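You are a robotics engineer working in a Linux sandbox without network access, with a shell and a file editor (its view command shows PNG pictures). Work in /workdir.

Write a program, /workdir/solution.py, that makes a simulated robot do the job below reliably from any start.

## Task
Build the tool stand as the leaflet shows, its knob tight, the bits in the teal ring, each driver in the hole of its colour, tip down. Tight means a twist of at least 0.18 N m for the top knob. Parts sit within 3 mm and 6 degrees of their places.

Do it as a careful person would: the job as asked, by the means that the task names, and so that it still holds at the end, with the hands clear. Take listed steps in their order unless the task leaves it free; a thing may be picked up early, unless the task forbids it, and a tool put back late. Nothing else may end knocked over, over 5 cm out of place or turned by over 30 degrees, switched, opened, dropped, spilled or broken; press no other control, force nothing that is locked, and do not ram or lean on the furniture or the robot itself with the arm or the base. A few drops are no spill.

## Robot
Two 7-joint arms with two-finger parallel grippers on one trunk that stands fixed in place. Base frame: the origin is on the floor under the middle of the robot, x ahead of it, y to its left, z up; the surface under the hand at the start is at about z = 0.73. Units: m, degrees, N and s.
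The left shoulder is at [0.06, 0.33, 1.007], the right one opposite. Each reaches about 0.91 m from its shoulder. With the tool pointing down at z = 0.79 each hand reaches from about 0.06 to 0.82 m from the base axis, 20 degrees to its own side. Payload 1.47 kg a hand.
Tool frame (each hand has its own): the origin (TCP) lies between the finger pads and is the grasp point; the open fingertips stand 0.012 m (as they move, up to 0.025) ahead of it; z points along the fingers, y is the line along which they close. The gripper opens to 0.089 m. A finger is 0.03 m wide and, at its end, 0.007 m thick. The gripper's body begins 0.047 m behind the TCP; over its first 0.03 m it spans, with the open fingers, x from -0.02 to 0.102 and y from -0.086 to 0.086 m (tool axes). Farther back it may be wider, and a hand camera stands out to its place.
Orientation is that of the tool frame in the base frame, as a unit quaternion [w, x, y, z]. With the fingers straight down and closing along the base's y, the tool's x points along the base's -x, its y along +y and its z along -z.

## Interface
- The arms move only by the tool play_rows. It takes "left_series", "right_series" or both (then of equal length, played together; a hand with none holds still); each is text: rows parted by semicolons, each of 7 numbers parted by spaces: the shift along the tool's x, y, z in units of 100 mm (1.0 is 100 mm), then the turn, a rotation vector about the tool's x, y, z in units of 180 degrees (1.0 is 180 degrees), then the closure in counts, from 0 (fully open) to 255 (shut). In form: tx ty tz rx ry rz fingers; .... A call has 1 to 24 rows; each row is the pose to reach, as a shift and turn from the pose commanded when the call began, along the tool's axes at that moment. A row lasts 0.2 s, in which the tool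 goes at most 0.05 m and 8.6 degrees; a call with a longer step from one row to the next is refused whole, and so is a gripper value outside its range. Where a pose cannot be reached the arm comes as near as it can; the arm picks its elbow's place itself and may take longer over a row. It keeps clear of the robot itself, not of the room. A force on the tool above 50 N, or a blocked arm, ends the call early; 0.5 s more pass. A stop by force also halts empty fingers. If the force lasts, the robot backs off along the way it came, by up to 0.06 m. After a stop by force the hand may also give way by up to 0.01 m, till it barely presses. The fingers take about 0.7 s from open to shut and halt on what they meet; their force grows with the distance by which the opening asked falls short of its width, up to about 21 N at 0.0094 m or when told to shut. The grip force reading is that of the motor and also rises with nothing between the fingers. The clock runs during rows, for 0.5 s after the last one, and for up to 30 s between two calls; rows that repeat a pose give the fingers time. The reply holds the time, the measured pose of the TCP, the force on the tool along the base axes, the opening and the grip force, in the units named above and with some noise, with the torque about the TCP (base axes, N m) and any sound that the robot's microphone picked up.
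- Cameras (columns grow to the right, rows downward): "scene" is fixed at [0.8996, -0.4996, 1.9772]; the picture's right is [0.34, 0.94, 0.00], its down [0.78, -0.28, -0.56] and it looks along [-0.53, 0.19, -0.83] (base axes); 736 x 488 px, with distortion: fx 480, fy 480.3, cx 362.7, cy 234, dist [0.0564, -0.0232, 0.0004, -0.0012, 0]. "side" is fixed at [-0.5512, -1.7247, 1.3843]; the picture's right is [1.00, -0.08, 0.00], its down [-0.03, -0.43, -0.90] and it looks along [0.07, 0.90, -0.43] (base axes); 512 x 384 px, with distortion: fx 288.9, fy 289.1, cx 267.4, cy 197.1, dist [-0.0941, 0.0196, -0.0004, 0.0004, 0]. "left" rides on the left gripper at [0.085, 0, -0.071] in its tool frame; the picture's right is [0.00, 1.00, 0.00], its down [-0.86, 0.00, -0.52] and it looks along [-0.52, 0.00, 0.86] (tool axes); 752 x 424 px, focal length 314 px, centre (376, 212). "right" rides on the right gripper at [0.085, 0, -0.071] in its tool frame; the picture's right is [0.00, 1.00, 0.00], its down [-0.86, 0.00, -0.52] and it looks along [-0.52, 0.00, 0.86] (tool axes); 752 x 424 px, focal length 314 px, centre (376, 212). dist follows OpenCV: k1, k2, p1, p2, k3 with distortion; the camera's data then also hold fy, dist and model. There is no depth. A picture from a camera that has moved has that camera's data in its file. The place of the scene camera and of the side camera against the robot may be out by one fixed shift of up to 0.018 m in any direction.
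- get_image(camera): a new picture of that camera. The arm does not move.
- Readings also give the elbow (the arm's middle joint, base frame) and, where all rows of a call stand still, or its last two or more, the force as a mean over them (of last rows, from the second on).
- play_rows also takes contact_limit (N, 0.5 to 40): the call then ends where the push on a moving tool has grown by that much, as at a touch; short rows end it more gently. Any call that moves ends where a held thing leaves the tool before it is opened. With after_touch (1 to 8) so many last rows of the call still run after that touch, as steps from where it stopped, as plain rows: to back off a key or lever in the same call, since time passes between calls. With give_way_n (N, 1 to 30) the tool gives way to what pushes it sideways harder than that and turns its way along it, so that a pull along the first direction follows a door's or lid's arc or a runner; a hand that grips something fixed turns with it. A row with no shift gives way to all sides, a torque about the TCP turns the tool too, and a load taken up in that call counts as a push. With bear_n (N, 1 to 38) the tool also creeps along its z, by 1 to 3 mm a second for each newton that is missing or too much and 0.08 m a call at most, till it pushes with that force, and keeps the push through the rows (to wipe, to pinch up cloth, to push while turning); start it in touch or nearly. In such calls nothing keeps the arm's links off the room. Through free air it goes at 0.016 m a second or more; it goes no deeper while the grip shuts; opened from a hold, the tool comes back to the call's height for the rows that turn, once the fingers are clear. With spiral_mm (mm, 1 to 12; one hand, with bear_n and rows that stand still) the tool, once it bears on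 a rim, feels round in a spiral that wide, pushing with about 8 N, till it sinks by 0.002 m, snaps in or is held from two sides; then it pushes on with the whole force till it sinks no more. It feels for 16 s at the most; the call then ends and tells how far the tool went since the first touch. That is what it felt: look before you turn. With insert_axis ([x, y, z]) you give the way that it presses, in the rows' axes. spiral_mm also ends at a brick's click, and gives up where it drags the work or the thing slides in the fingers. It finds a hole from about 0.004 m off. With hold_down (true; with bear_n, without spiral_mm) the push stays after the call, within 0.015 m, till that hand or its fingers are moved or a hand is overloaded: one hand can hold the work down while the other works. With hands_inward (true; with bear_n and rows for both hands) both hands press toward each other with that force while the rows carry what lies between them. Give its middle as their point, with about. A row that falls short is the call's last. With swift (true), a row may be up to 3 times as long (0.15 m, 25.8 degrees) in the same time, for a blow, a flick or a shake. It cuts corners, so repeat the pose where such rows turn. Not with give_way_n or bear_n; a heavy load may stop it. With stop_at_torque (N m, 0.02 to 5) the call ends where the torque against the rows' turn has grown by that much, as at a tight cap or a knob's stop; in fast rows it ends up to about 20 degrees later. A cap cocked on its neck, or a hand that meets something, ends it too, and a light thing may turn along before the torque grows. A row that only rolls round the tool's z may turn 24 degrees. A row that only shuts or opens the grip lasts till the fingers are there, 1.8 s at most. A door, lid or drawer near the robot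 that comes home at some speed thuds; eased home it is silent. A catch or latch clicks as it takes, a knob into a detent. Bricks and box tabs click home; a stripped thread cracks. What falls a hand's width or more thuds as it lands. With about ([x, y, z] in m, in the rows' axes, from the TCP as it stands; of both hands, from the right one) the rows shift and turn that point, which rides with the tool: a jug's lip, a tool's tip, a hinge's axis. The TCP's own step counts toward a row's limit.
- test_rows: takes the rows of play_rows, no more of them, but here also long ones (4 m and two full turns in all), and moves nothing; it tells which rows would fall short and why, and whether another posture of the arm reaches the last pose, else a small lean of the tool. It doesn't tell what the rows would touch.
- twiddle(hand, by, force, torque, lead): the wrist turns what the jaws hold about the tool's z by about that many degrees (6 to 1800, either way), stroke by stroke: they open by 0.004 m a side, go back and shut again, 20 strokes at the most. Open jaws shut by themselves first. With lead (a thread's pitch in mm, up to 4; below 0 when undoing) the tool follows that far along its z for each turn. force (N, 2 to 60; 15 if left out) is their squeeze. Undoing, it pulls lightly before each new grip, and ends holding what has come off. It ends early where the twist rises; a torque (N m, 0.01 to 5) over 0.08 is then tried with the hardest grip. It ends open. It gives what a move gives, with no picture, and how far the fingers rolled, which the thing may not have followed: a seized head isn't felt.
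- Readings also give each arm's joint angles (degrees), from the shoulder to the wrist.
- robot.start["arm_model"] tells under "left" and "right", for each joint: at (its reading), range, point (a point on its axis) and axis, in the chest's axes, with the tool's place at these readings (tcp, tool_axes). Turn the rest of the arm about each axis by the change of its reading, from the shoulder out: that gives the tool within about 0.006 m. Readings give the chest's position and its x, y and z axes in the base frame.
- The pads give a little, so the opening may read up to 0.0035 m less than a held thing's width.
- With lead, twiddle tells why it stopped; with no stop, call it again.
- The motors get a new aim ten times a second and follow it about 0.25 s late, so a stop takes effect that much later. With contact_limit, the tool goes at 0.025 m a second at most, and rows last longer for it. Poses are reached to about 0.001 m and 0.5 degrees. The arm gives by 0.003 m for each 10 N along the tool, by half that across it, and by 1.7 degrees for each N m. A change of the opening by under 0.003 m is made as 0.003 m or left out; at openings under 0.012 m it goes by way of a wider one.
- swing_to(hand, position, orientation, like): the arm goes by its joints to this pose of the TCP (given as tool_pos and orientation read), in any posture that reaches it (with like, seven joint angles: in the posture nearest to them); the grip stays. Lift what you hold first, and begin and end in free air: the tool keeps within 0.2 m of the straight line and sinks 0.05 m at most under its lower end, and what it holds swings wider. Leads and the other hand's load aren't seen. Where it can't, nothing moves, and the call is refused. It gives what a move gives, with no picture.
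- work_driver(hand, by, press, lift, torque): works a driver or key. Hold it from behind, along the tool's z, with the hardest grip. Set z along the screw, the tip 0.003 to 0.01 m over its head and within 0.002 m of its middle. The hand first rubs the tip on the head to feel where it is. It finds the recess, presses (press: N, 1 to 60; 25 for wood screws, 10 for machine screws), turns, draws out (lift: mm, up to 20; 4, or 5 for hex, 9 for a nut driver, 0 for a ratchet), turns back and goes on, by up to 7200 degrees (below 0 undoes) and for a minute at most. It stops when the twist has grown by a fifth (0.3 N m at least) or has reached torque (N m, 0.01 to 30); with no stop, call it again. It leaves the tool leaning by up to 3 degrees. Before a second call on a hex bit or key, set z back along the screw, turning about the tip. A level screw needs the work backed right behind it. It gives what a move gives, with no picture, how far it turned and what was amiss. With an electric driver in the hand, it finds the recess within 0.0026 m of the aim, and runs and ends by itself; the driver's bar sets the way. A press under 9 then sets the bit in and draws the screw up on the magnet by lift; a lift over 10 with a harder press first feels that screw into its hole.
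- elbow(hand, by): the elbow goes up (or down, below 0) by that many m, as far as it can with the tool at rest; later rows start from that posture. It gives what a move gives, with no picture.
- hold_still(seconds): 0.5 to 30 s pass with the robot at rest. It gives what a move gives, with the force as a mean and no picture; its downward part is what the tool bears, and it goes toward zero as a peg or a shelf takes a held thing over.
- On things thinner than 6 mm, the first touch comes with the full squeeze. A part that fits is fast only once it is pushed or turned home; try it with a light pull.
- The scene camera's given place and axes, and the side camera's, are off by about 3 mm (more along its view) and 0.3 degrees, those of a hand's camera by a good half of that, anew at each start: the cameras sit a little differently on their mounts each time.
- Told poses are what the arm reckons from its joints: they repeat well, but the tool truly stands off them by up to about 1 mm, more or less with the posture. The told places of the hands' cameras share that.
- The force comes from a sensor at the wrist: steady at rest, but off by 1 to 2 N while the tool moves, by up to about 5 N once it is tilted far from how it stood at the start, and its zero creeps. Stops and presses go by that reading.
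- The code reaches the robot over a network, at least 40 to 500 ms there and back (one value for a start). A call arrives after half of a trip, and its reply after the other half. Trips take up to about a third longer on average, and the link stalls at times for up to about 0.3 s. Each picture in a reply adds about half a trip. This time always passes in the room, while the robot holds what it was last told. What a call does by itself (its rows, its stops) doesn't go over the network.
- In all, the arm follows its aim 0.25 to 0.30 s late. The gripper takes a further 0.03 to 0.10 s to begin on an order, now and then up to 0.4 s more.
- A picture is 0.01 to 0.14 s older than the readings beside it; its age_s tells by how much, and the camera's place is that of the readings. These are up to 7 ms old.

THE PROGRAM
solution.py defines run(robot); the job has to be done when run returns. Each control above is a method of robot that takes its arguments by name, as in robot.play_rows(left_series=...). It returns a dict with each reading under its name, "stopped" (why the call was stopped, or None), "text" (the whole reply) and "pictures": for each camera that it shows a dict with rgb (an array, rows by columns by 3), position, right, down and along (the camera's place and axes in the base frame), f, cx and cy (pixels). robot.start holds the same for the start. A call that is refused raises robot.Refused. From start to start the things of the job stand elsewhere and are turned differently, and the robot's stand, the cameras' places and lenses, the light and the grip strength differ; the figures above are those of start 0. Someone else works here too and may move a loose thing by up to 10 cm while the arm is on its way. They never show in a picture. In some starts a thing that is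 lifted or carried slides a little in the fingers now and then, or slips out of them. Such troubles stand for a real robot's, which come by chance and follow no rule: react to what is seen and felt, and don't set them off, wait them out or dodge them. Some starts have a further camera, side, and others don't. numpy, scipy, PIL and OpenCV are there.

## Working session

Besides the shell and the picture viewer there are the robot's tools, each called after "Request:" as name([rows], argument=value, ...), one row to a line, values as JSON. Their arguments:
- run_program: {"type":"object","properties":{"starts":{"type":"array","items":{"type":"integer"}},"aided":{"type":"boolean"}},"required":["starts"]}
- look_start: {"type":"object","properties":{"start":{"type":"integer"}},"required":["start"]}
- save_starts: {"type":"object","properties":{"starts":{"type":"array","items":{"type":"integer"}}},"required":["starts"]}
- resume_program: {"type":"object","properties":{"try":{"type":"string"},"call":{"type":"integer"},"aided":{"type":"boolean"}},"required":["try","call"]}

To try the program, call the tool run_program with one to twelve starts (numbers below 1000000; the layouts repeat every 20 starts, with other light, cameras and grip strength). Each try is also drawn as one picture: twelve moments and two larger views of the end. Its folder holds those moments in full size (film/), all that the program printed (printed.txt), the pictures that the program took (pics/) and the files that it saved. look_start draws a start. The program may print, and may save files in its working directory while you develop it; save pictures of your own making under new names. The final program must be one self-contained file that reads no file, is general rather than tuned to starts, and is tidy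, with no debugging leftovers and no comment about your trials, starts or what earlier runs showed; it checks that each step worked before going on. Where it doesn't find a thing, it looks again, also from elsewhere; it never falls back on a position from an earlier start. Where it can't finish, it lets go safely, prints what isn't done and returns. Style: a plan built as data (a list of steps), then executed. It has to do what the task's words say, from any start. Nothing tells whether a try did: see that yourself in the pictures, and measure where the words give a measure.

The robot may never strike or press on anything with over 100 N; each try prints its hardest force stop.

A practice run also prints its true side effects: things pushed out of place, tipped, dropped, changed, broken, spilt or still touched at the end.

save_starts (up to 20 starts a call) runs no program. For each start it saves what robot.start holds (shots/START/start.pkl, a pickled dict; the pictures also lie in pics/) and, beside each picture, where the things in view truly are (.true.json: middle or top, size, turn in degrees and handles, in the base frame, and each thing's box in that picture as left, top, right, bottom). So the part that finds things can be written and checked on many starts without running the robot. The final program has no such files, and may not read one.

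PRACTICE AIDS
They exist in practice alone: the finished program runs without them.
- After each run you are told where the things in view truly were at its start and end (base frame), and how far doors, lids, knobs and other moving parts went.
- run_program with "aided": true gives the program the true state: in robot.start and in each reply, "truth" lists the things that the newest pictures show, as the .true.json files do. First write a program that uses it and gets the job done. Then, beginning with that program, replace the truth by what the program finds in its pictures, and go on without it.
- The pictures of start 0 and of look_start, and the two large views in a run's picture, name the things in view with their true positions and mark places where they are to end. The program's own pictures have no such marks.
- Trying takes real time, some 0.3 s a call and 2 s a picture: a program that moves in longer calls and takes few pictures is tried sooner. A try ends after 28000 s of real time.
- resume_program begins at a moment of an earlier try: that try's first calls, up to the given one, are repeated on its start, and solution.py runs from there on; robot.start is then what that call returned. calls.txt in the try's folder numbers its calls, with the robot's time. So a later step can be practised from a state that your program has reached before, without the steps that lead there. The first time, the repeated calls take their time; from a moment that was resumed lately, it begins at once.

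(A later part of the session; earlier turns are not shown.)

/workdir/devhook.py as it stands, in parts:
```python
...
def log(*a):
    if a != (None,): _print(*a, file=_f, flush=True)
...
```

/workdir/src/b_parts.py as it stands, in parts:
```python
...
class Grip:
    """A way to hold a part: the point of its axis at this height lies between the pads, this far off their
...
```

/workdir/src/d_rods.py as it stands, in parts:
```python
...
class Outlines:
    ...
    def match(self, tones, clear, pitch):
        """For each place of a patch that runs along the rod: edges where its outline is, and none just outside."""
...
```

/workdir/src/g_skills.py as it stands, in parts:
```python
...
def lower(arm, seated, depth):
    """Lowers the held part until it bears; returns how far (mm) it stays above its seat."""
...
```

```bash
cd /workdir && cat > fl.sh <<'E'
#!/bin/bash
# finder log
awk '/ pic /{ if (match($0,/TRUE \[.*/)) t=substr($0,RSTART); if (match($0,/TRUE-held.*mine [0-9]*/)) print "     " substr($1,1,6), substr($0,RSTART,RLENGTH); next } /^CHANGES/{print substr($0,1,16), t; t=""; next} /^(==|DROP|suspect|found|PRINT|option|meeting|gripped|draw|lower|spiral|push|pregrasp|offered|real)/{print}' runs/$1/log.txt | sed 's/np.float64//g; s/Grip(//; s/, cost=.*//; s/PRINT put[^:]*:/!!/; s/TRUE-held(tool)/held/; s/^\(lower[^]]*\]\).*/\1/; s/^\(gripped [0-9.]*\).*/\1/; s/  */ /g' | awk -v a="$2" -v b="$3" '$0~a{p=1} p{print} p&&b!=""&&$0~b{exit}' | cut -c1-${W:-170}
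E
./fl.sh 017_start6 "put bit 6" "read the col" | grep -v "^lower on"
```

```text
== put bit 6 in the teal ring
option 5.0 True right 290 height=(11.0), tilt=0, offset=-9, depth=0
gripped 0.004
 #153 held [ 1. -0.5 -0.3] tilt 1 mine 0
DROP bit 6 [ -29.62 -110.5 65.77]
!! dropped on purpose
CHANGES bit 6 {7 TRUE [0.456, -0.114, 0.744] tilt 0
suspect 1.92 [ 458. -108. 730.] [-0.12 -0.99 -0.06]
option 8.4 True left 90 height=(11.0), tilt=0, offset=13, depth=0
pregrasp 0.62 [-0.9 -0.9 0. ]
gripped 0.0044
 #212 held [-0.9 -1. -0.4] tilt 1 mine 0
 #215 held [-1.4 0.1 0.2] tilt 1 mine 0
lower True [ 0.23 -0.44 4.46]
== put bit 5 in the teal ring
option 5.3 True right 310 height=(11.0), tilt=0, offset=-13, depth=0
gripped 0.004
 #229 held [ 0.7 -0.2 -1.1] tilt 0 mine 0
 #232 held [-0.5 0.1 -1.4] tilt 0 mine 1
lower False [ 0.77 0.24 -0.92]
== put bit 4 in the teal ring
option 4.3 True right 290 height=(11.0), tilt=0, offset=-9, depth=0
gripped 0.004
 #244 held [ 0.4 -0.7 -0.4] tilt 0 mine 0
DROP bit 4 [ -38. -158.06 42.54]
!! dropped on purpose
CHANGES bit 4 {7 TRUE [0.449, -0.185, 0.744] tilt 90
suspect 1.95 [ 447. -189. 743.] [ 0.07 -1. 0.05]
option 22.5 True right 330 height=(11.0), tilt=0, offset=-9, depth=0
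pregrasp 0.42 [-0.5 -0.9 0. ]
gripped 0.0028
 #299 held [1.2 0.2 7.5] tilt 1 mine 0
 #302 held [ 1.4 -1. 6.2] tilt 0 mine 0
lower True [ 1.1 -0.61 6.88]
spiral [ 0.6 -1.61 6.78] [ 0. -0.5 8.4] [-0.11 -0.18 0.02]
!! the bit 4 did not go home
 #310 held [ 0.9 -0. 8.6] tilt 0 mine 0
lower True [ 1.19 -0.18 13.28]
spiral [-0.41 -1.18 6.58] [2.3 0.3 9.2] [-0.05 -0.28 0.02]
!! the bit 4 did not go home
 #320 held [ 0.7 -0.9 7.2] tilt 5 mine 0
lower True [0.71 0.2 6.56]
spiral [0.51 0.7 6.36] [ 0.2 -1.4 6.6] [-0.1 -0.15 0.01]
!! the bit 4 did not go home
== put bit 3 in the teal ring
option 5.8 True right 290 height=(11.0), tilt=0, offset=-9, depth=0
!! the fingers met something on their way to the bit 3
CHANGES bit 3 {7 TRUE [0.449, -0.186, 0.744] tilt 90 TRUE [0.472, 0.037, 0.846] tilt 10
suspect 2.6 [472. 37. 847.] [-0.29 -0.06 0.96]
option 7.6 True left 100 height=(11.0), tilt=0, offset=13, depth=0
pregrasp 0.36 [-2.1 -0.5 0. ]
gripped 0.0028
 #386 held [-2.3 -0.5 24.9] tilt 9 mine 0
!! the bit 3 slipped out of the fingers
CHANGES bit 3 {6 TRUE [0.449, -0.186, 0.744] tilt 90 TRUE [0.472, 0.037, 0.846] tilt 9
suspect 2.66 [471. 38. 846.] [-0.16 -0.14 0.98]
option 7.3 True left 350 height=(11.0), tilt=0, offset=-13, depth=0
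pregrasp 0.46 [-1.3 -0.1 0. ]
gripped 0.0028
 #441 held [-1.3 0.1 5.8] tilt 7 mine 0
DROP bit 3 [ 2.91 0.73 153.37]
!! dropped on purpose
CHANGES bit 3 {6 TRUE [0.449, -0.186, 0.744] tilt 90 TRUE [0.491, 0.016, 0.886] tilt 0
suspect 3.28 [491. 16. 885.] [-0.07 -0.02 1. ]
option 3.3 True right 340 height=(11.0), tilt=0, offset=9, depth=0
pregrasp 0.47 [ 0.7 -2.5 0. ]
gripped 0.0044
 #501 held [ 1.4 0.2 -0.2] tilt 0 mine 0
 #504 held [ 0.7 -0.8 -0.2] tilt 0 mine 0
lower True [ 0.48 -1.13 -0.52]
== put bit 2 in the teal ring
option 3.2 True right 310 height=(11.0), tilt=0, offset=-13, depth=0
gripped 0.004
 #516 held [35.1 30.1 23.3] tilt 90 mine 0
DROP bit 2 [-31.84 -39.59 119.46]
!! dropped on purpose
CHANGES bit 2 {7 TRUE [0.449, -0.186, 0.744] tilt 90
suspect 2.82 [443. -40. 731.] [ 0.85 -0.5 0.15]
!! there is no room to grip the bit 2
CHANGES bit 2 {6 TRUE [0.449, -0.186, 0.744] tilt 90
suspect 2.94 [443. -40. 730.] [ 0.88 -0.45 0.12]
!! there is no room to grip the bit 2
CHANGES bit 2 {7 TRUE [0.449, -0.186, 0.744] tilt 90
suspect 1.99 [449. -42. 732.] [-0.92 0.4 -0. ]
!! there is no room to grip the bit 2
== put bit 1 in the teal ring
option 4.4 True right 280 height=(11.0), tilt=0, offset=13, depth=0
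gripped 0.004
 #666 held [70. 13.1 24.1] tilt 90 mine 0
DROP bit 1 [ -29.36 -159.85 69.69]
!! dropped on purpose
CHANGES bit 1 {7 TRUE [0.449, -0.186, 0.744] tilt 90
suspect 3.0 [442. -38. 732.] [ 0.89 -0.46 0.06]
!! there is no room to grip the bit 1
CHANGES bit 1 {6 TRUE [0.449, -0.186, 0.744] tilt 90
suspect 2.96 [ 456. -174. 743.] [ 0.16 -0.98 0.14]
option 25.6 False right 180 height=-8, tilt=90, offset=(0.0), depth=1.5
pregrasp 0.56 [ 1.1 -0.1 0. ]
!! the fingers met something on their way to the bit 1
CHANGES bit 1 {7 TRUE [0.449, -0.186, 0.744] tilt 90
suspect 2.99 [ 454. -185. 743.] [-0.41 -0.91 0.1 ]
option 25.6 False right 180 height=-8, tilt=90, offset=(0.0), depth=1.5
pregrasp 0.76 [ 0.3 -0.1 0. ]
gripped 0.0044
draw out 0.0 0
 #818 held [ 0.5 0.1 -0.4] tilt 91 mine 90
meeting 7.8 [0. 0.71 0.71] 0 height=(11.0), tilt=0, offset=-5, depth=0
 #822 held [ 0.5 -0.2 -1. ] tilt 46 mine 45
offered 0.61 [ 1.98 -1.4 -2.26]
gripped 0.004
 #835 held [ 0.8 -0.1 -3. ] tilt 46 mine 45
 #840 held [ 0.9 -0.4 -2.4] tilt 1 mine 0
lower False [ 0.15 0.28 -3.19]
== read the colours of the drivers
```

```bash
cd /workdir && ./fl.sh 017_start6 "in hole 2" "" | grep -v "^lower on\|on purpose" | cut -c1-130
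```

```text
== put the matching driver in hole 2
option 5.1 True right 300 height=(101.5), tilt=0, offset=0, depth=0
gripped 0.0116
 #890 held [ 0.2 -0.7 -0.2] tilt 0 mine 0
DROP driver 6 [ 58.37 -107.62 134.34]
CHANGES driver 6 TRUE [0.602, -0.083, 0.735] tilt 89
suspect 1.37 [607. -78. 734.] [0.76 0.65 0.01]
option 24.7 False right 180 height=54, tilt=90, offset=(0.0), depth=3.5
pregrasp 0.67 [-1.7 -2.5 0. ]
!! the fingers met something on their way to the driver 6
CHANGES driver 6 TRUE [0.602, -0.083, 0.735] tilt 89
suspect 1.47 [607. -82. 729.] [-0.78 -0.63 0.03]
option 24.7 False right 180 height=54, tilt=90, offset=(0.0), depth=3.5
pregrasp 0.6 [-0.1 -0.5 0. ]
!! the fingers met something on their way to the driver 6
CHANGES driver 6 TRUE [0.602, -0.083, 0.735] tilt 89
suspect 0.82 [631. -60. 731.] [-0.79 -0.61 0.11]
!! there is no room to grip the driver 6
== put the matching driver in hole 3
option 3.4 True right 300 height=(101.5), tilt=0, offset=0, depth=0
gripped 0.0116
 #1044 held [ 1.2 -0.1 -1.1] tilt 0 mine 0
DROP driver 3 [ 5.23 15.12 150.37]
CHANGES driver 3 TRUE [0.602, -0.083, 0.735] tilt 89 TRUE [0.563, 0.232, 0.735] tilt 89
suspect 1.64 [544. 213. 737.] [0.73 0.68 0.11]
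option 22.6 False left 0 height=78, tilt=-90, offset=(0.0), depth=7
pregrasp 0.41 [2.3 1.9 0. ]
gripped 0.0088
draw out 0.0 0
 #1099 held [-23.1 -0.4 2.7] tilt 89 mine 88
meeting 5.7 [-0. -0.71 0.71] 0 height=(101.5), tilt=0, offset=0, depth=0
 #1104 held [-23.1 0.4 3. ] tilt 132 mine 45
offered 0.5 [-4.24 -3.01 0. ]
!! the driver 3 could not be handed over
meeting 5.7 [-0. -0.71 0.71] 0 height=(101.5), tilt=0, offset=0, depth=0
 #1119 held [-23.4 0.9 2.7] tilt 132 mine 45
offered 0.51 [-4.23 3.02 0.02]
!! the driver 3 could not be handed over
meeting 5.7 [-0. -0.71 0.71] 0 height=(101.5), tilt=0, offset=0, depth=0
 #1133 held [-23.7 -0.1 2.7] tilt 132 mine 45
offered 0.55 [-4.23 -3.01 -0.03]
!! the driver 3 could not be handed over
== put the matching driver in hole 1
option 6.0 True right 240 height=(105.51169519908908), tilt=15, offset=0, depth=0
gripped 0.012
 #1154 held [-0.3 0.2 -1.1] tilt 0 mine 0
 #1157 held [ 1.7 -1.1 -0.2] tilt 1 mine 0
lower False [ 0.01 -0.31 -1.83]
== put the matching driver in hole 4
option 2.7 True right 320 height=(101.5), tilt=0, offset=0, depth=0
gripped 0.0116
 #1170 held [ 0. -0.6 -1.5] tilt 0 mine 0
DROP driver 8 [ -8.45 -12.56 150.36]
CHANGES driver 8 TRUE [0.602, -0.083, 0.735] tilt 89 TRUE [0.382, -0.254, 0.735] tilt 89 TRUE [0.375, 0.171, 0.735] tilt 89
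suspect 1.67 [382. 154. 735.] [-0.36 0.93 0.04]
option 24.4 False left 180 height=54, tilt=90, offset=(0.0), depth=3.5
pregrasp 0.48 [-1.7 2.3 0. ]
gripped 0.0088
draw out 0.0 0
 #1226 held [-1.6 -0.9 0.5] tilt 88 mine 89
meeting 4.4 [-0. -0.71 0.7 ] 180 height=(101.5), tilt=0, offset=0, depth=0
 #1230 held [-0.5 -0.1 -0.7] tilt 43 mine 46
offered 0.47 [ 4.24 -0.6 0.02]
gripped 0.0116
 #1242 held [-4.4 -0.8 1.2] tilt 43 mine 45
 #1246 held [ 1.4 -0.8 0. ] tilt 1 mine 0
lower True [ 0.27 0.66 59.1 ]
spiral [-0.63 3.06 57.3 ] [ 0.3 -0.1 7. ] [-0.19 -0.02 0.02]
!! the driver 8 did not go home
 #1254 held [ 2.9 -0.2 -2.1] tilt 1 mine 0
lower True [-0.45 0.45 57.28]
spiral [-1.75 0.35 55.08] [0.2 0.3 8.6] [-0.15 -0.1 0.02]
!! the driver 8 did not go home
 #1262 held [ 5.4 -0. -4.1] tilt 1 mine 0
lower False [ 0.52 -0.57 -3.4 ]
== put the matching driver in hole 8
option 2.0 True right 330 height=(101.5), tilt=0, offset=0, depth=0
gripped 0.0116
 #1275 held [ 1.1 -0.3 -0.3] tilt 1 mine 0
 #1278 held [-0.1 -1. -0.9] tilt 2 mine 0
lower False [ 0.39 0.2 -1.34]
== put the matching driver in hole 5
option 1.6 True right 320 height=(101.5), tilt=0, offset=0, depth=0
gripped 0.0116
 #1291 held [-0.2 -0.2 -0.9] tilt 1 mine 0
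DROP driver 7 [ 73.98 -187.57 60.29]
CHANGES driver 7 TRUE [0.562, -0.175, 0.795] tilt 3 TRUE [0.602, -0.083, 0.735] tilt 89 TRUE [0.382, -0.254, 0.735] tilt 89
suspect 0.69 [588. -87. 728.] [-0.76 -0.65 0.01]
option 1.6 True right 330 height=(101.5), tilt=0, offset=0, depth=0
pregrasp 0.29 [1.5 2.3 0. ]
gripped 0.0116
 #1346 held [6.6 0.1 6.5] tilt 2 mine 0
 #1349 held [ 0.8 -1.2 6.6] tilt 3 mine 0
lower True [0.67 0. 6.46]
spiral [0.27 0.8 6.16] [-0.3 -2.1 8.7] [-0.1 -0.05 0.02]
!! the driver 7 did not go home
 #1357 held [ 0.1 -0.2 6.6] tilt 4 mine 0
lower True [ 0.53 -0.28 5.12]
spiral [-0.27 2.22 3.92] [-0.2 -1.2 7.2] [-0.16 0.05 0.04]
!! the driver 7 did not go home
 #1366 held [-1.3 0.3 4.5] tilt 2 mine 0
lower True [0.98 0. 4.55]
spiral [-0.72 -1.5 3.35] [0.7 1.1 7.3] [ 0.07 -0.13 0. ]
!! the driver 7 did not go home
== put the matching driver in hole 7
option 2.0 True right 330 height=(101.5), tilt=0, offset=0, depth=0
gripped 0.0116
 #1381 held [-0.6 0.3 -1. ] tilt 1 mine 0
 #1384 held [ 1.3 -0.4 -0.4] tilt 1 mine 0
lower True [ 0.24 0.14 -0.79]
== put the matching driver in hole 6
option 2.3 True right 320 height=(101.5), tilt=0, offset=0, depth=0
gripped 0.0116
 #1397 held [ 1.8 -0.6 -0.7] tilt 0 mine 0
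DROP driver 2 [ 8.16 -152.68 73.72]
CHANGES driver 2 TRUE [0.435, 0.01, 0.819] tilt 5 TRUE [0.463, -0.113, 0.738] tilt 92 TRUE [0.602, -0.083, 0.735] tilt 89 TRUE [0.
suspect 2.66 [ 457. -105. 736.] [ 0.66 -0.73 0.15]
option 30.8 False right 180 height=74, tilt=130, offset=(-13.0), depth=2.5
pregrasp 0.64 [2.3 1.1 0. ]
gripped 0.0088
draw out 0.0 0
 #1458 held [-3.9 0.4 -4.1] tilt 92 mine 94
meeting 3.2 [0. 0.84 0.54] 180 height=(105.51169519908908), tilt=15, offset=0, depth=0
 #1462 held [-0.3 -0.4 -2.3] tilt 55 mine 57
offered 0.26 [ 4.16 -2.99 -0.89]
gripped 0.0116
 #1474 held [-1.6 -0.5 -0.8] tilt 55 mine 57
 #1478 held [ 1.1 0.2 -1.5] tilt 2 mine 0
lower False [ 0.28 -0.42 -1.21]
real 3023 cpu 620
```

```bash
cd /workdir; ls; ls src v runs; wc -l src/*.py; cat build.py; cat devhook.py
```

```text
ML3.npy
build.py
cal1.py
cal2.py
dev.py
devhook.py
fl.sh
lg.sh
lib0.py
mont.py
o1
o2
pics
runs
shots
solution.py
src
start0
t1.py
t_cal.py
t_cal2.py
t_det.py
tools.py
v
x1.py
x2.py
x3.py
runs:
002_start3
003_start3
004_start3
005_start3
006_start0
007_start0
008_start0
009_start0
010_start0
011_start0
012_start0
012_start1
012_start2
012_start4
013_start1
014_start1
015_start1
016_start5
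017_start6

src:
a_geometry.py
b_parts.py
c_vision.py
d_rods.py
e_arm.py
f_bench.py
g_skills.py
h_plan.py

v:
a.png
b.png
drop.py
f1.py
f2.py
inject.py
m1.py
s1.py
s2.py
s3.py
s4.py
src_ctx3_a
src_ctx4_a
t_views.py
x.py
  219 src/a_geometry.py
  200 src/b_parts.py
  254 src/c_vision.py
  198 src/d_rods.py
  155 src/e_arm.py
  474 src/f_bench.py
  377 src/g_skills.py
  129 src/h_plan.py
 2006 total
import glob,sys,re
s=''.join(open(f).read() for f in sorted(glob.glob('/workdir/src/[a-z]_*.py')))
if 'final' in sys.argv:
    s=''.join(l for l in s.splitlines(True) if not l.strip().startswith('log('))
else:
    s+=open('/workdir/devhook.py').read()
    for a in sys.argv[1:]: s+='\n'+open(a).read()
open('/workdir/solution.py','w').write(s); compile(s,'solution.py','exec')


# ================= development hook
import os as _os, pickle as _pk, time as _time, traceback as _tb
SC = np.array([1e3] * 3 + [57.3] * 3)
np.set_printoptions(suppress=True, precision=2, linewidth=200)
_f = open("log.txt", "w")
def log(*a):
    if a != (None,): _print(*a, file=_f, flush=True)
_NAMES = {"teal ring": "bit ring", "knob": "top knob"}
class _Rec:
    def __init__(s, r):
        s.r, s.start, s.Refused, s.n, s.last, s.move = r, r.start, r.Refused, globals().get("OFFSET", 0), r.start, globals().get("OFFSET", 0)
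        if "left" not in r.start.get("pictures", {}):
            s.start = dict(r.start, pictures={c: r.get_image(camera=c)["pictures"][c] for c in ("left", "right")}); s.n += 2
    def __getattr__(s, name):
        def call(**kw):
            s.n += 1
            try: rep = getattr(s.r, name)(**kw)
            except s.Refused as e:
                log(f"   #{s.n} REFUSED {name} {str(e)[:200]}"); raise
            if name == "get_image":
                c = kw["camera"]
                p = dict(rep["pictures"][c]); p["rgb"] = cv2.imencode(".png", p["rgb"])[1]
                a = _B[0].arms[c == "right"]
                _pk.dump({"pic": p, "opening": s.last.get(c + "_opening"), "mount": a.mount, "side": c,
                          "truth": rep.get("truth"), "world": {b.name: (b.pose, b.state) for b in _B[0].parts.values()},
                          "colours": {b.name: b.colour for b in _B[0].parts.values()}, "hold": a.hold, "load": a.load and a.load.name}, open(f"p{s.n:03d}.pkl", "wb"))
                extra = ""
                if a.load is not None and rep.get("truth"):
                    T = a.pose @ a.hold; mid = carry(T, (0, 0, a.load.kind.height / 2 * MM))
                    word = _NAMES.get(a.load.name, {"bit": "spare bit", "dri": "driver"}.get(a.load.name[:3], a.load.name))
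                    ts = [t for t in rep["truth"] if word in t["name"]]
                    if ts:
                        t = min(ts, key=lambda t: np.linalg.norm(t["centre"] - mid)); d = (t["centre"] - mid) @ a.pose[:3, :3] / MM
                        extra = f"TRUE-held(tool) {d.round(1)} tilt {t['tilt']} mine {lean_of(T):.0f} dyaw {wrapped(t['yaw'] + 90 - yaw_of(T)):.0f}"
                for q in _B[0].in_state("lost", "fallen"):
                    if q.kind.stout and rep.get("truth"):
                        known = [b.middle for b in _B[0].bodies(q)]
                        for t in rep["truth"]:
                            if ("spare" if q.kind is BIT else "driver") in t["name"] and min(np.linalg.norm(k - t["centre"]) for k in known) > 0.006:
                                extra += f" TRUE {t['centre']} tilt {t['tilt']}"
                log(f"   #{s.n} pic {c}", extra)
            elif name != "test_rows":
                s.last, s.move = rep, s.n
                h = kw.get("hand") or ("left" if "left_series" in kw else "right")
                extra = [l for l in rep["text"].split("\n") if not l.startswith(("time", "left_", "right_", "chest", "stopped")) and "joints allow" not in l]
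                rows = kw.get(h + "_series", "").count(";") + 1
                stop = (rep["stopped"] or "").replace("the force on the tool changed by as much as was asked", "CONTACT").split("; the commanded")[0]
                log(f"   #{s.n} t{rep['time']:.0f} {name[:4]}{rows} {h[0]} {rep[h+'_tool_pos']} o{rep[h+'_opening']} F{rep[h+'_wrist_force']} J{[round(j) for j in rep[h+'_joint angles']]}", stop, *extra)
            else:
                if "fall short" in rep["text"]: log(f"   #{s.n} test", rep["text"][:200])
            return rep
        return call
_B = []
def dump(bench):
    d = {"arms": [({k: v for k, v in vars(a).items() if k in ("mount", "closure", "bias", "hold")}, a.load and a.load.name, None) for a in bench.arms],
         "more": {b.name: {k: v for k, v in vars(b).items() if k not in ("shape", "kind")} for b in bench.parts.values()},
         "holes": bench.hole_colours, "dir": _os.getcwd(),
         "record": bench.record and ([(a.side, p) for a, p in bench.record.views], {k: (p.source, p.number) for k, p in bench.record.pictures.items()}, {q.name: p for q, p in bench.record.poses.items()})}
    _pk.dump(d, open(f"s{bench.robot.move:03d}.pkl", "wb")); log(f"   state s{bench.robot.move:03d}")
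def restore(bench, f):
    d = _pk.load(open("/workdir/runs/" + f, "rb"))
    for n, v in d["more"].items():
        vars(getattr(bench, n) if n in ("base", "rack") else bench.parts[n]).update(v)
    for a, (v, load, seen) in zip(bench.arms, d["arms"]):
        vars(a).update(v); a.load = load and bench.parts[load]
        a.read(bench.robot.start)
    bench.hole_colours = d["holes"]
    if d.get("record"):
        v, pics, poses = d["record"]; P = {}
        for k, (src, n) in pics.items():
            src = src or f.split("/")[0]
            e = _pk.load(open(f"/workdir/runs/{src}/p{n:03d}.pkl", "rb"))
            P[k] = Picture(dict(e["pic"], rgb=cv2.imdecode(e["pic"]["rgb"], 1)), e["mount"], e["opening"]); P[k].source, P[k].number = src, n
        bench.record = Record([(bench.arms[a == "right"], p) for a, p in v], P, {bench.parts[n]: p for n, p in poses.items()})
_look = Arm.look
def _look2(s):
    p = _look(s); p.number, p.source = s.robot.n, None
    return p
Arm.look = _look2
_init = Bench.__init__
def _init2(s, r):
    _init(s, r); _B.append(s)
    if globals().get("STATE"): restore(s, STATE)
Bench.__init__ = _init2
_run = run
_print = print
def print(*a, **k):
    _print(*a, **k); log("PRINT", *a)
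def run(robot):
    t = _time.time(); c = _time.process_time()
    try:
        _run(_Rec(robot))
    except Exception:
        log(_tb.format_exc()); _print(_tb.format_exc()[-600:])
    log("real", round(_time.time() - t), "cpu", round(_time.process_time() - c))
```

```bash
cd /workdir; cat src/a_geometry.py src/b_parts.py
```

```text
import itertools
from dataclasses import dataclass, field
from functools import cached_property

import cv2
import numpy as np
from scipy.optimize import linear_sum_assignment
from scipy.spatial.transform import Rotation

MM = 0.001
X, Y, Z = np.eye(3)
TABLE = 0.73


# ---------------------------------------------------------------- frames

def shift(x=0.0, y=0.0, z=0.0):
    frame = np.eye(4)
    frame[:3, 3] = x, y, z
    return frame


def turn(axis, degrees):
    frame = np.eye(4)
    frame[:3, :3] = Rotation.from_rotvec(np.asarray(axis, float) * degrees, degrees=True).as_matrix()
    return frame


def inverse(frame):
    return np.linalg.inv(frame)


def carry(frame, points):
    return np.asarray(points, float) @ frame[:3, :3].T + frame[:3, 3]


def nudged(frame, step):
    """The frame after a shift and a rotation vector (radians), both along its own axes."""
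    change = shift(*step[:3])
    change[:3, :3] = Rotation.from_rotvec(step[3:]).as_matrix()
    return frame @ change


def step_between(a, b):
    """The nudge that takes frame a to frame b."""
    change = inverse(a) @ b
    return np.r_[change[:3, 3], Rotation.from_matrix(change[:3, :3]).as_rotvec()]


def yaw_of(frame):
    return np.degrees(np.arctan2(frame[1, 0] - frame[0, 1], frame[0, 0] + frame[1, 1]))


def lean_of(frame):
    return np.degrees(np.arccos(np.clip(frame[2, 2], -1, 1)))


def wrapped(degrees, period=360):
    return (degrees + period / 2) % period - period / 2


def raised(pose, by):
    return shift(z=by) @ pose


def polar(radius, degrees):
    return radius * np.stack([np.cos(np.radians(degrees)), np.sin(np.radians(degrees))], -1)


def grid(middle, xs, ys, spacing):
    """Places on the table, within these ranges round a middle."""
    x, y = np.meshgrid(np.arange(*xs, spacing) + middle[0], np.arange(*ys, spacing) + middle[1])
    return np.c_[x.ravel(), y.ravel(), np.full(x.size, TABLE)]


def unit(vectors):
    return vectors / (np.linalg.norm(vectors, axis=-1, keepdims=True) + 1e-12)


# ---------------------------------------------------------------- shapes

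class Shape:
    """Convex solids, and the edges that a camera sees of them. Lengths are given in mm.

    An edge's sign is +1 where it is known to be darker on the inside, else 0.
    """

    def __init__(self):
        self.solids, self.corners, self.rods, self.marks = [], [], [], []
        self.edges, self.spots = np.zeros((0, 8)), np.zeros((0, 3))
        self.turning = False

    def _add(self, points, tangents, sign):
        rows = np.c_[points * MM, unit(tangents), np.tile([sign, self.turning], (len(points), 1))]
        self.edges = np.r_[self.edges, rows]
        return self

    def begin_turning(self):
        """The edges added from here on tell how a round thing is turned."""
        self.turning = True
        return self

    def patch(self, radius, z, at=(0, 0)):
        """Spots that have the thing's own colour."""
        self.spots = np.r_[self.spots, np.c_[polar(radius, np.arange(0, 360, 30)) + at, np.full(12, z)] * MM]
        return self

    def line(self, a, b, sign=0, spacing=2.5):
        a, b = np.array(a, float), np.array(b, float)
        count = int(np.clip(np.linalg.norm(b - a) / spacing, 3, 30))
        points = a + np.outer((np.arange(count) + 1) / (count + 1), b - a)
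        return self._add(points, np.tile(b - a, (count, 1)), sign)

    def loop(self, outline, z, sign=0, spacing=2.5):
        for a, b in zip(outline, np.roll(outline, -1, 0)):
            self.line((*a, z), (*b, z), sign, spacing)
        return self

    def circle(self, radius, z, at=(0, 0), sign=0):
        count = min(12 + 12 * int(radius / 6.8), 72)
        angles = np.arange(count) * 360 / count
        return self._add(np.c_[polar(radius, angles) + at, np.full(count, z)],
                         np.c_[polar(1, angles + 90), np.zeros(count)], sign)

    def mark(self, radius, z, at):
        """A round hole, screw or ring of paint in an otherwise plain face."""
        self.marks.append(np.array([*at, z, radius]) * MM)
        return self

    def block(self, outline, bottom, top):
        """A solid prism without edges; its outline runs anticlockwise."""
        outline = np.array(outline, float)
        sides = unit(np.roll(outline, -1, 0) - outline)
        normals = np.c_[sides[:, 1], -sides[:, 0], np.zeros(len(sides))]
        offsets = np.r_[np.sum(normals[:, :2] * outline, 1), top, -bottom] * MM
        self.solids.append((np.r_[normals, [Z, -Z]], offsets))
        self.corners.append(np.array([(*corner, z) for corner in outline for z in (bottom, top)]) * MM)
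        return self

    def prism(self, outline, bottom, top):
        for corner in outline:
            self.line((*corner, bottom), (*corner, top))
        return self.block(outline, bottom, top).loop(outline, bottom).loop(outline, top)

    def rod(self, radius, bottom, top, at=(0, 0)):
        """A solid cylinder with its two side contours."""
        self.rods.append(np.array([*at, radius, bottom, top]) * MM)
        return self.block(polar(radius, np.arange(0, 360, 18)) + at, bottom, top)

    def cylinder(self, radius, bottom, top, at=(0, 0)):
        return self.rod(radius, bottom, top, at).circle(radius, bottom, at).circle(radius, top, at)

    @cached_property
    def points(self):
        """Points in and on the solids, for checking that there is room for the shape."""
        points = []
        for corners in self.corners:
            bottom, top, middle = corners[0::2], corners[1::2], corners.mean(0) * (1, 1, 0)
            for share in np.linspace(0, 1, 2 + int((top - bottom)[0, 2] / 0.008)):
                layer = bottom + share * (top - bottom)
                points += [middle + (layer - middle) * (scale, scale, 1) for scale in (1, 0.7, 0.35)]
        return np.concatenate(points)

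    def seen_from(self, eye):
        """All edge points for an eye at this place, as rows of point, tangent, sign and turning mark."""
        rows = [self.edges]
        for x, y, radius, bottom, top in self.rods:
            distance = np.hypot(eye[0] - x, eye[1] - y)
            if distance < 1.5 * radius:
                continue
            toward = np.degrees(np.arctan2(eye[1] - y, eye[0] - x))
            count = int(np.clip((top - bottom) / (1.5 * MM), 1, 30))
            heights = bottom + (top - bottom) * (np.arange(count) + 0.5) / count
            for side in (-1, 1):
                spot = polar(radius, toward + side * np.degrees(np.arccos(radius / distance))) + (x, y)
                rows.append(np.c_[np.tile(spot, (count, 1)), heights, np.tile([0, 0, 1, 0, 0], (count, 1))])
        return np.concatenate(rows)

    def hides(self, eye, points, skin=0.35 * MM):
        hidden = np.zeros(len(points), bool)
        for normals, offsets in self.solids:
            height = points @ normals.T - offsets + skin
            rate = (eye - points) @ normals.T
            crossing = -height / np.where(np.abs(rate) < 1e-12, 1e-12, rate)
            enters = np.where(rate < 0, crossing, 0).max(1)
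            leaves = np.where(rate >= 0, crossing, 1).min(1)
            hidden |= np.maximum(enters, 0) < np.minimum(leaves, 1)
        return hidden


def rectangle(x0, x1, y0, y1):
    return [(x0, y0), (x1, y0), (x1, y1), (x0, y1)]


@dataclass(eq=False)
class Body:
    shape: Shape
    pose: np.ndarray = None

    def hides(self, eye, points):
        local = inverse(self.pose)
        return self.shape.hides(carry(local, eye), carry(local, points))


class Group:
    """Bodies that keep their places in a common frame; it can be fitted like one shape."""

    def __init__(self, bodies, frame):
        self.members = [Body(body.shape, inverse(frame) @ body.pose) for body in bodies]

    def seen_from(self, eye):
        rows = []
        for member in self.members:
            edges = member.shape.seen_from(carry(inverse(member.pose), eye))
            rows.append(np.c_[carry(member.pose, edges[:, :3]), edges[:, 3:6] @ member.pose[:3, :3].T, edges[:, 6:]])
        return np.concatenate(rows)

    def hides(self, eye, points):
        return np.any([member.hides(eye, points) for member in self.members], 0)


# ---------------------------------------------------------------- the hand

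DOWN = turn(Y, 180)
CAMERA_MOUNT = shift(0.0851, 0, -0.0705) @ turn(Y, -31.14) @ turn(Z, 90)
PIXEL_ORIGIN = -0.5
FULL_OPENING = 0.0888


def fingertip(opening):
    """How far the fingertips stand ahead of the TCP; they swing on links 55 mm long."""
    return np.sqrt(0.055 ** 2 - (opening / 2 - 0.010) ** 2) - 0.03


def finger_boxes(opening):
    """Pads, ribs and links as x0, x1, y0, y1, z0, z1 in mm along the tool's axes."""
    gap, tip = opening / 2 / MM, fingertip(opening) / MM
    boxes = [(-15.5, 15.5, gap, gap + 7, tip - 40, tip), (-8, 8, gap, gap + 14, tip - 40, tip - 10.5),
             (-19, 19, gap + 2, gap + 22, tip - 62, tip - 36.5), (-19, 19, gap + 2, gap + 42, tip - 92, tip - 53.5)]
    return boxes + [(x0, x1, -y1, -y0, z0, z1) for x0, x1, y0, y1, z0, z1 in boxes]


def finger_shape(opening):
    """The fingers as they block the view, a little oversize."""
    shape = Shape()
    for x0, x1, y0, y1, z0, z1 in finger_boxes(opening):
        shape.block(rectangle(x0 - 2, x1 + 2, y0 - 1, y1 + 1), z0, z1)
    return shape


def open_finger_outline():
    shape = Shape()
    for side in (-1, 1):
        inner, outer = side * 44.4, side * 51.05
        shape.line((-14.7, inner, -17), (-14.7, inner, 10), spacing=1.5)
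        shape.line((-14, inner, 11.15), (14, inner, 11.15), spacing=1.5)
        shape.line((15.9, outer, 1), (15.9, outer, 11), spacing=1)
        shape.line((15.9, side * 46.4, 9.7), (15.9, outer, 9.7), spacing=1)
    return shape


def hand_boxes(opening):
    """The fingers, the gripper's body, the wrist, the camera and its bracket."""
    return finger_boxes(opening) + [(-20, 20, -45, 45, -77, -47), (-40, 40, -45, 45, -200, -80),
                                    (62, 108, -24, 24, -95, -52), (20, 70, -12, 12, -125, -85)]


def hand_points(opening):
    """Points all over the hand, in the tool's frame."""
    points = []
    for box in hand_boxes(opening):
        spacing = 6 if box[5] > -40 else 10
        axes = [np.linspace(a, b, 1 + int(np.ceil((b - a) / spacing))) for a, b in zip(box[::2], box[1::2])]
        lattice = np.stack(np.meshgrid(*axes), -1).reshape(-1, 3)
        points.append(lattice[np.any((lattice == box[::2]) | (lattice == box[1::2]), 1)])
    return np.concatenate(points) * MM


def distance_from_hand(opening, points):
    """How near these points of the tool's frame come to the hand."""
    boxes = np.array(hand_boxes(opening))[:, None] * MM
    outside = np.maximum(np.maximum(boxes[..., ::2] - points, points - boxes[..., 1::2]), 0)
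    return np.linalg.norm(outside, axis=-1).min()


# ---------------------------------------------------------------- the kit (mm)

KEYWAY = [(-6.05, -10.1), (6.05, -6.0), (6.05, 6.0), (-6.05, 10.1)]
POST = [(-5.85, -9.8), (5.85, -5.9), (5.85, 5.9), (-5.85, 9.8)]
BASE_TOP, STUD_TOP = 17.5, 127.5
DRIVER_HOLES = polar(53, np.arange(0, 360, 45))
BIT_HOLES = polar(31, np.arange(0, 360, 60))
RACK_BITS = [(0, 25 * (k - 2.5)) for k in range(6)]
RACK_DRIVERS = [(x, 36 * (k - 1.5)) for x in (79, 115) for k in range(4)]
RACK_FLOOR, BIT_SEAT, DRIVER_SEAT = 4, 4, -53.6


def base_shape():
    shape = Shape().rod(58, 0, 14).circle(58, 0).circle(58, 14.3).circle(55, BASE_TOP).rod(55, 14, BASE_TOP)
    shape.prism(POST, BASE_TOP, 106.7).rod(3.7, 116, STUD_TOP).circle(3.1, STUD_TOP)
    return shape.block(0.75 * np.array(POST), 106.7, 116).patch(35, BASE_TOP)


def rack_shape():
    shape = Shape().prism(rectangle(61, 133, -72, 72), RACK_FLOOR, 52).prism(rectangle(-13, 13, -72, 72), 0, 11.8)
    shape.block(rectangle(-13, 133, -72, 72), 0, RACK_FLOOR)
    for y in (-72, 72):
        shape.line((13, y, RACK_FLOOR), (61, y, RACK_FLOOR))
    for place in RACK_BITS:
        shape.circle(3.3, 11.8, place).mark(3.3, 11.8, place)
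    for place in RACK_DRIVERS:
        shape.mark(6, 52, place)
    for y in (-54, 54):
        shape.mark(3, RACK_FLOOR, (37, y))
    return shape.patch(18, RACK_FLOOR, (37, 0))


def disc_shape(radius, thickness, height):
    shape = Shape().rod(radius, 0, thickness - 0.5).circle(radius, 0).circle(radius, thickness)
    return shape.cylinder(15.5, thickness, height).patch(0.65 * radius, thickness)


def well_disc_shape():
    shape = disc_shape(63.8, 8.8, 27.8).begin_turning().loop(KEYWAY, 27.8, sign=1, spacing=1.5)
    for place in DRIVER_HOLES:
        shape.circle(3.0, 8.4, place, sign=1).mark(3.2, 8.8, place)
    return shape


def colour_disc_shape():
    shape = disc_shape(63.5, 6, 21.8).begin_turning().loop(KEYWAY, 21.8, sign=1, spacing=1.5)
    for place in DRIVER_HOLES:
        shape.circle(9.8, 6, place).circle(6.4, 6, place).mark(9.8, 6, place)
    return shape


def bit_ring_shape():
    shape = disc_shape(38.7, 10, 21.8).begin_turning().loop(KEYWAY, 21.8, sign=1, spacing=1.5)
    for place in BIT_HOLES:
        shape.circle(2.35, 9.6, place, sign=1).mark(2.8, 10, place)
    return shape


def spacer_shape():
    return Shape().cylinder(15.9, 0, 29.8).circle(11.4, 29.8, sign=1).patch(13.7, 29.8)


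def knob_shape():
    return Shape().cylinder(15, 0, 2.6).rod(8, 2.6, 9.6).cylinder(12.8, 9.6, 21.6).patch(7, 21.6)


def bit_shape():
    return Shape().cylinder(2.15, 0, 18).rod(1.4, 18, 25).rod(1.0, 25, 28)


def driver_shape():
    shape = Shape().rod(1.35, 3, 25).rod(2.6, 26.5, 29).rod(3.6, 30.5, 33).rod(4.4, 37, 111).cylinder(5.9, 111, 122)
    return shape.patch(4.4, 85)


@dataclass(frozen=True)
class Grip:
    """A way to hold a part: the point of its axis at this height lies between the pads, this far off their
    middle and this deep behind their tips, and the tool is tilted against the axis by so many degrees."""
    height: float
    tilt: float = 0
    offset: float = 0
    depth: float = 0
    cost: float = 0


def from_above(reach, tilts=(0, -15), offsets=(0,)):
    """Grips in which the fingers come down over a part's top, their lowest corner to this height."""
    return [Grip(reach + (15.5 + np.sign(tilt) * offset) * abs(np.sin(np.radians(tilt))), tilt, offset,
                 cost=abs(tilt) / 10 + (offset / 9) ** 2) for tilt in tilts for offset in offsets]


def from_aside(heights, depths, leans):
    """Grips across a lying rod, square on with the pads' tips or aslant with their lower corner."""
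    return [Grip(height, side * (90 + lean), -side * np.sign(lean) * (15.5 - depth), depth, abs(lean) / 10 + 4 / depth)
            for height in heights for depth in depths for lean in leans for side in (-1, 1)]


@dataclass(frozen=True, eq=False)
class Kind:
    """A kind of part. Its frame has the origin in the middle of its foot and z along its axis.

    width is what the fingers close on. It can be put in place with any of its grips; its odd grips only pick it up.
    stout is the stretch of a rod's axis by which it is found.
    """
    shape: Shape
    colour: tuple
    height: float
    radius: float
    width: float = 0
    grips: list = ()
    odd_grips: list = ()
    keyed: bool = False
    stout: tuple = None
    shoulders: tuple = None


BASE = Kind(base_shape(), (0.1, 0.12, -0.85), STUD_TOP, 58)
RACK = Kind(rack_shape(), (0.09, 0.15, -0.7), 52, 100)
WELL_DISC = Kind(well_disc_shape(), (0.09, 0.13, -0.8), 28, 64, 32, from_above(11, [-27]), from_above(11), keyed=True)
COLOUR_DISC = Kind(colour_disc_shape(), (0.1, 0.11, 0.14), 22, 64, 32, from_above(8.5), keyed=True)
BIT_RING = Kind(bit_ring_shape(), (-0.65, 0.26, 0.0), 22, 39, 32, from_above(12), keyed=True)
SPACER = Kind(spacer_shape(), (0.1, 0.06, 0.4), 30, 16, 32, from_above(16))
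KNOB = Kind(knob_shape(), (0.4, -1.0, 0.0), 22, 15, 26, from_above(6.5, [0]))
BIT = Kind(bit_shape(), None, 28, 2.3, 4.5, from_above(11, [0], (-5, 5, -9, 9, -13, 13)),
           from_aside((-8, 9, 26), (1.5, 3), [0]) + from_aside((4, 14), (1.1, 2.5), (-25, 25))
           + from_above(3, (0, -20, 20), (-13, 13)), stout=(0, 25), shoulders=(0, 18, 28))
DRIVER = Kind(driver_shape(), None, 122, 5.2, 11.5, from_above(101.5, (0, -15, 15, -30)),
              from_aside((54, 66, 78, 92, 120), (3.5, 7), [0]) + from_aside((46, 60, 74, 88, 116), (2.5, 6), (-40, -20, 20, 40))
              + from_above(101.5, (30, -45, 45)), stout=(30, 111), shoulders=(36, 111, 122))

PALETTE = {"red": (1.3, 0.1, -1.3), "orange": (0.75, -0.8, -0.5), "yellow": (0.25, -1.3, -0.1),
           "green": (-0.85, -0.55, -0.2), "blue": (-0.42, 0.77, -0.8), "purple": (0.68, 0.9, -1.2),
           "white": (0.08, 0.07, 0.1), "black": (0.1, 0.05, -1.2)}
```

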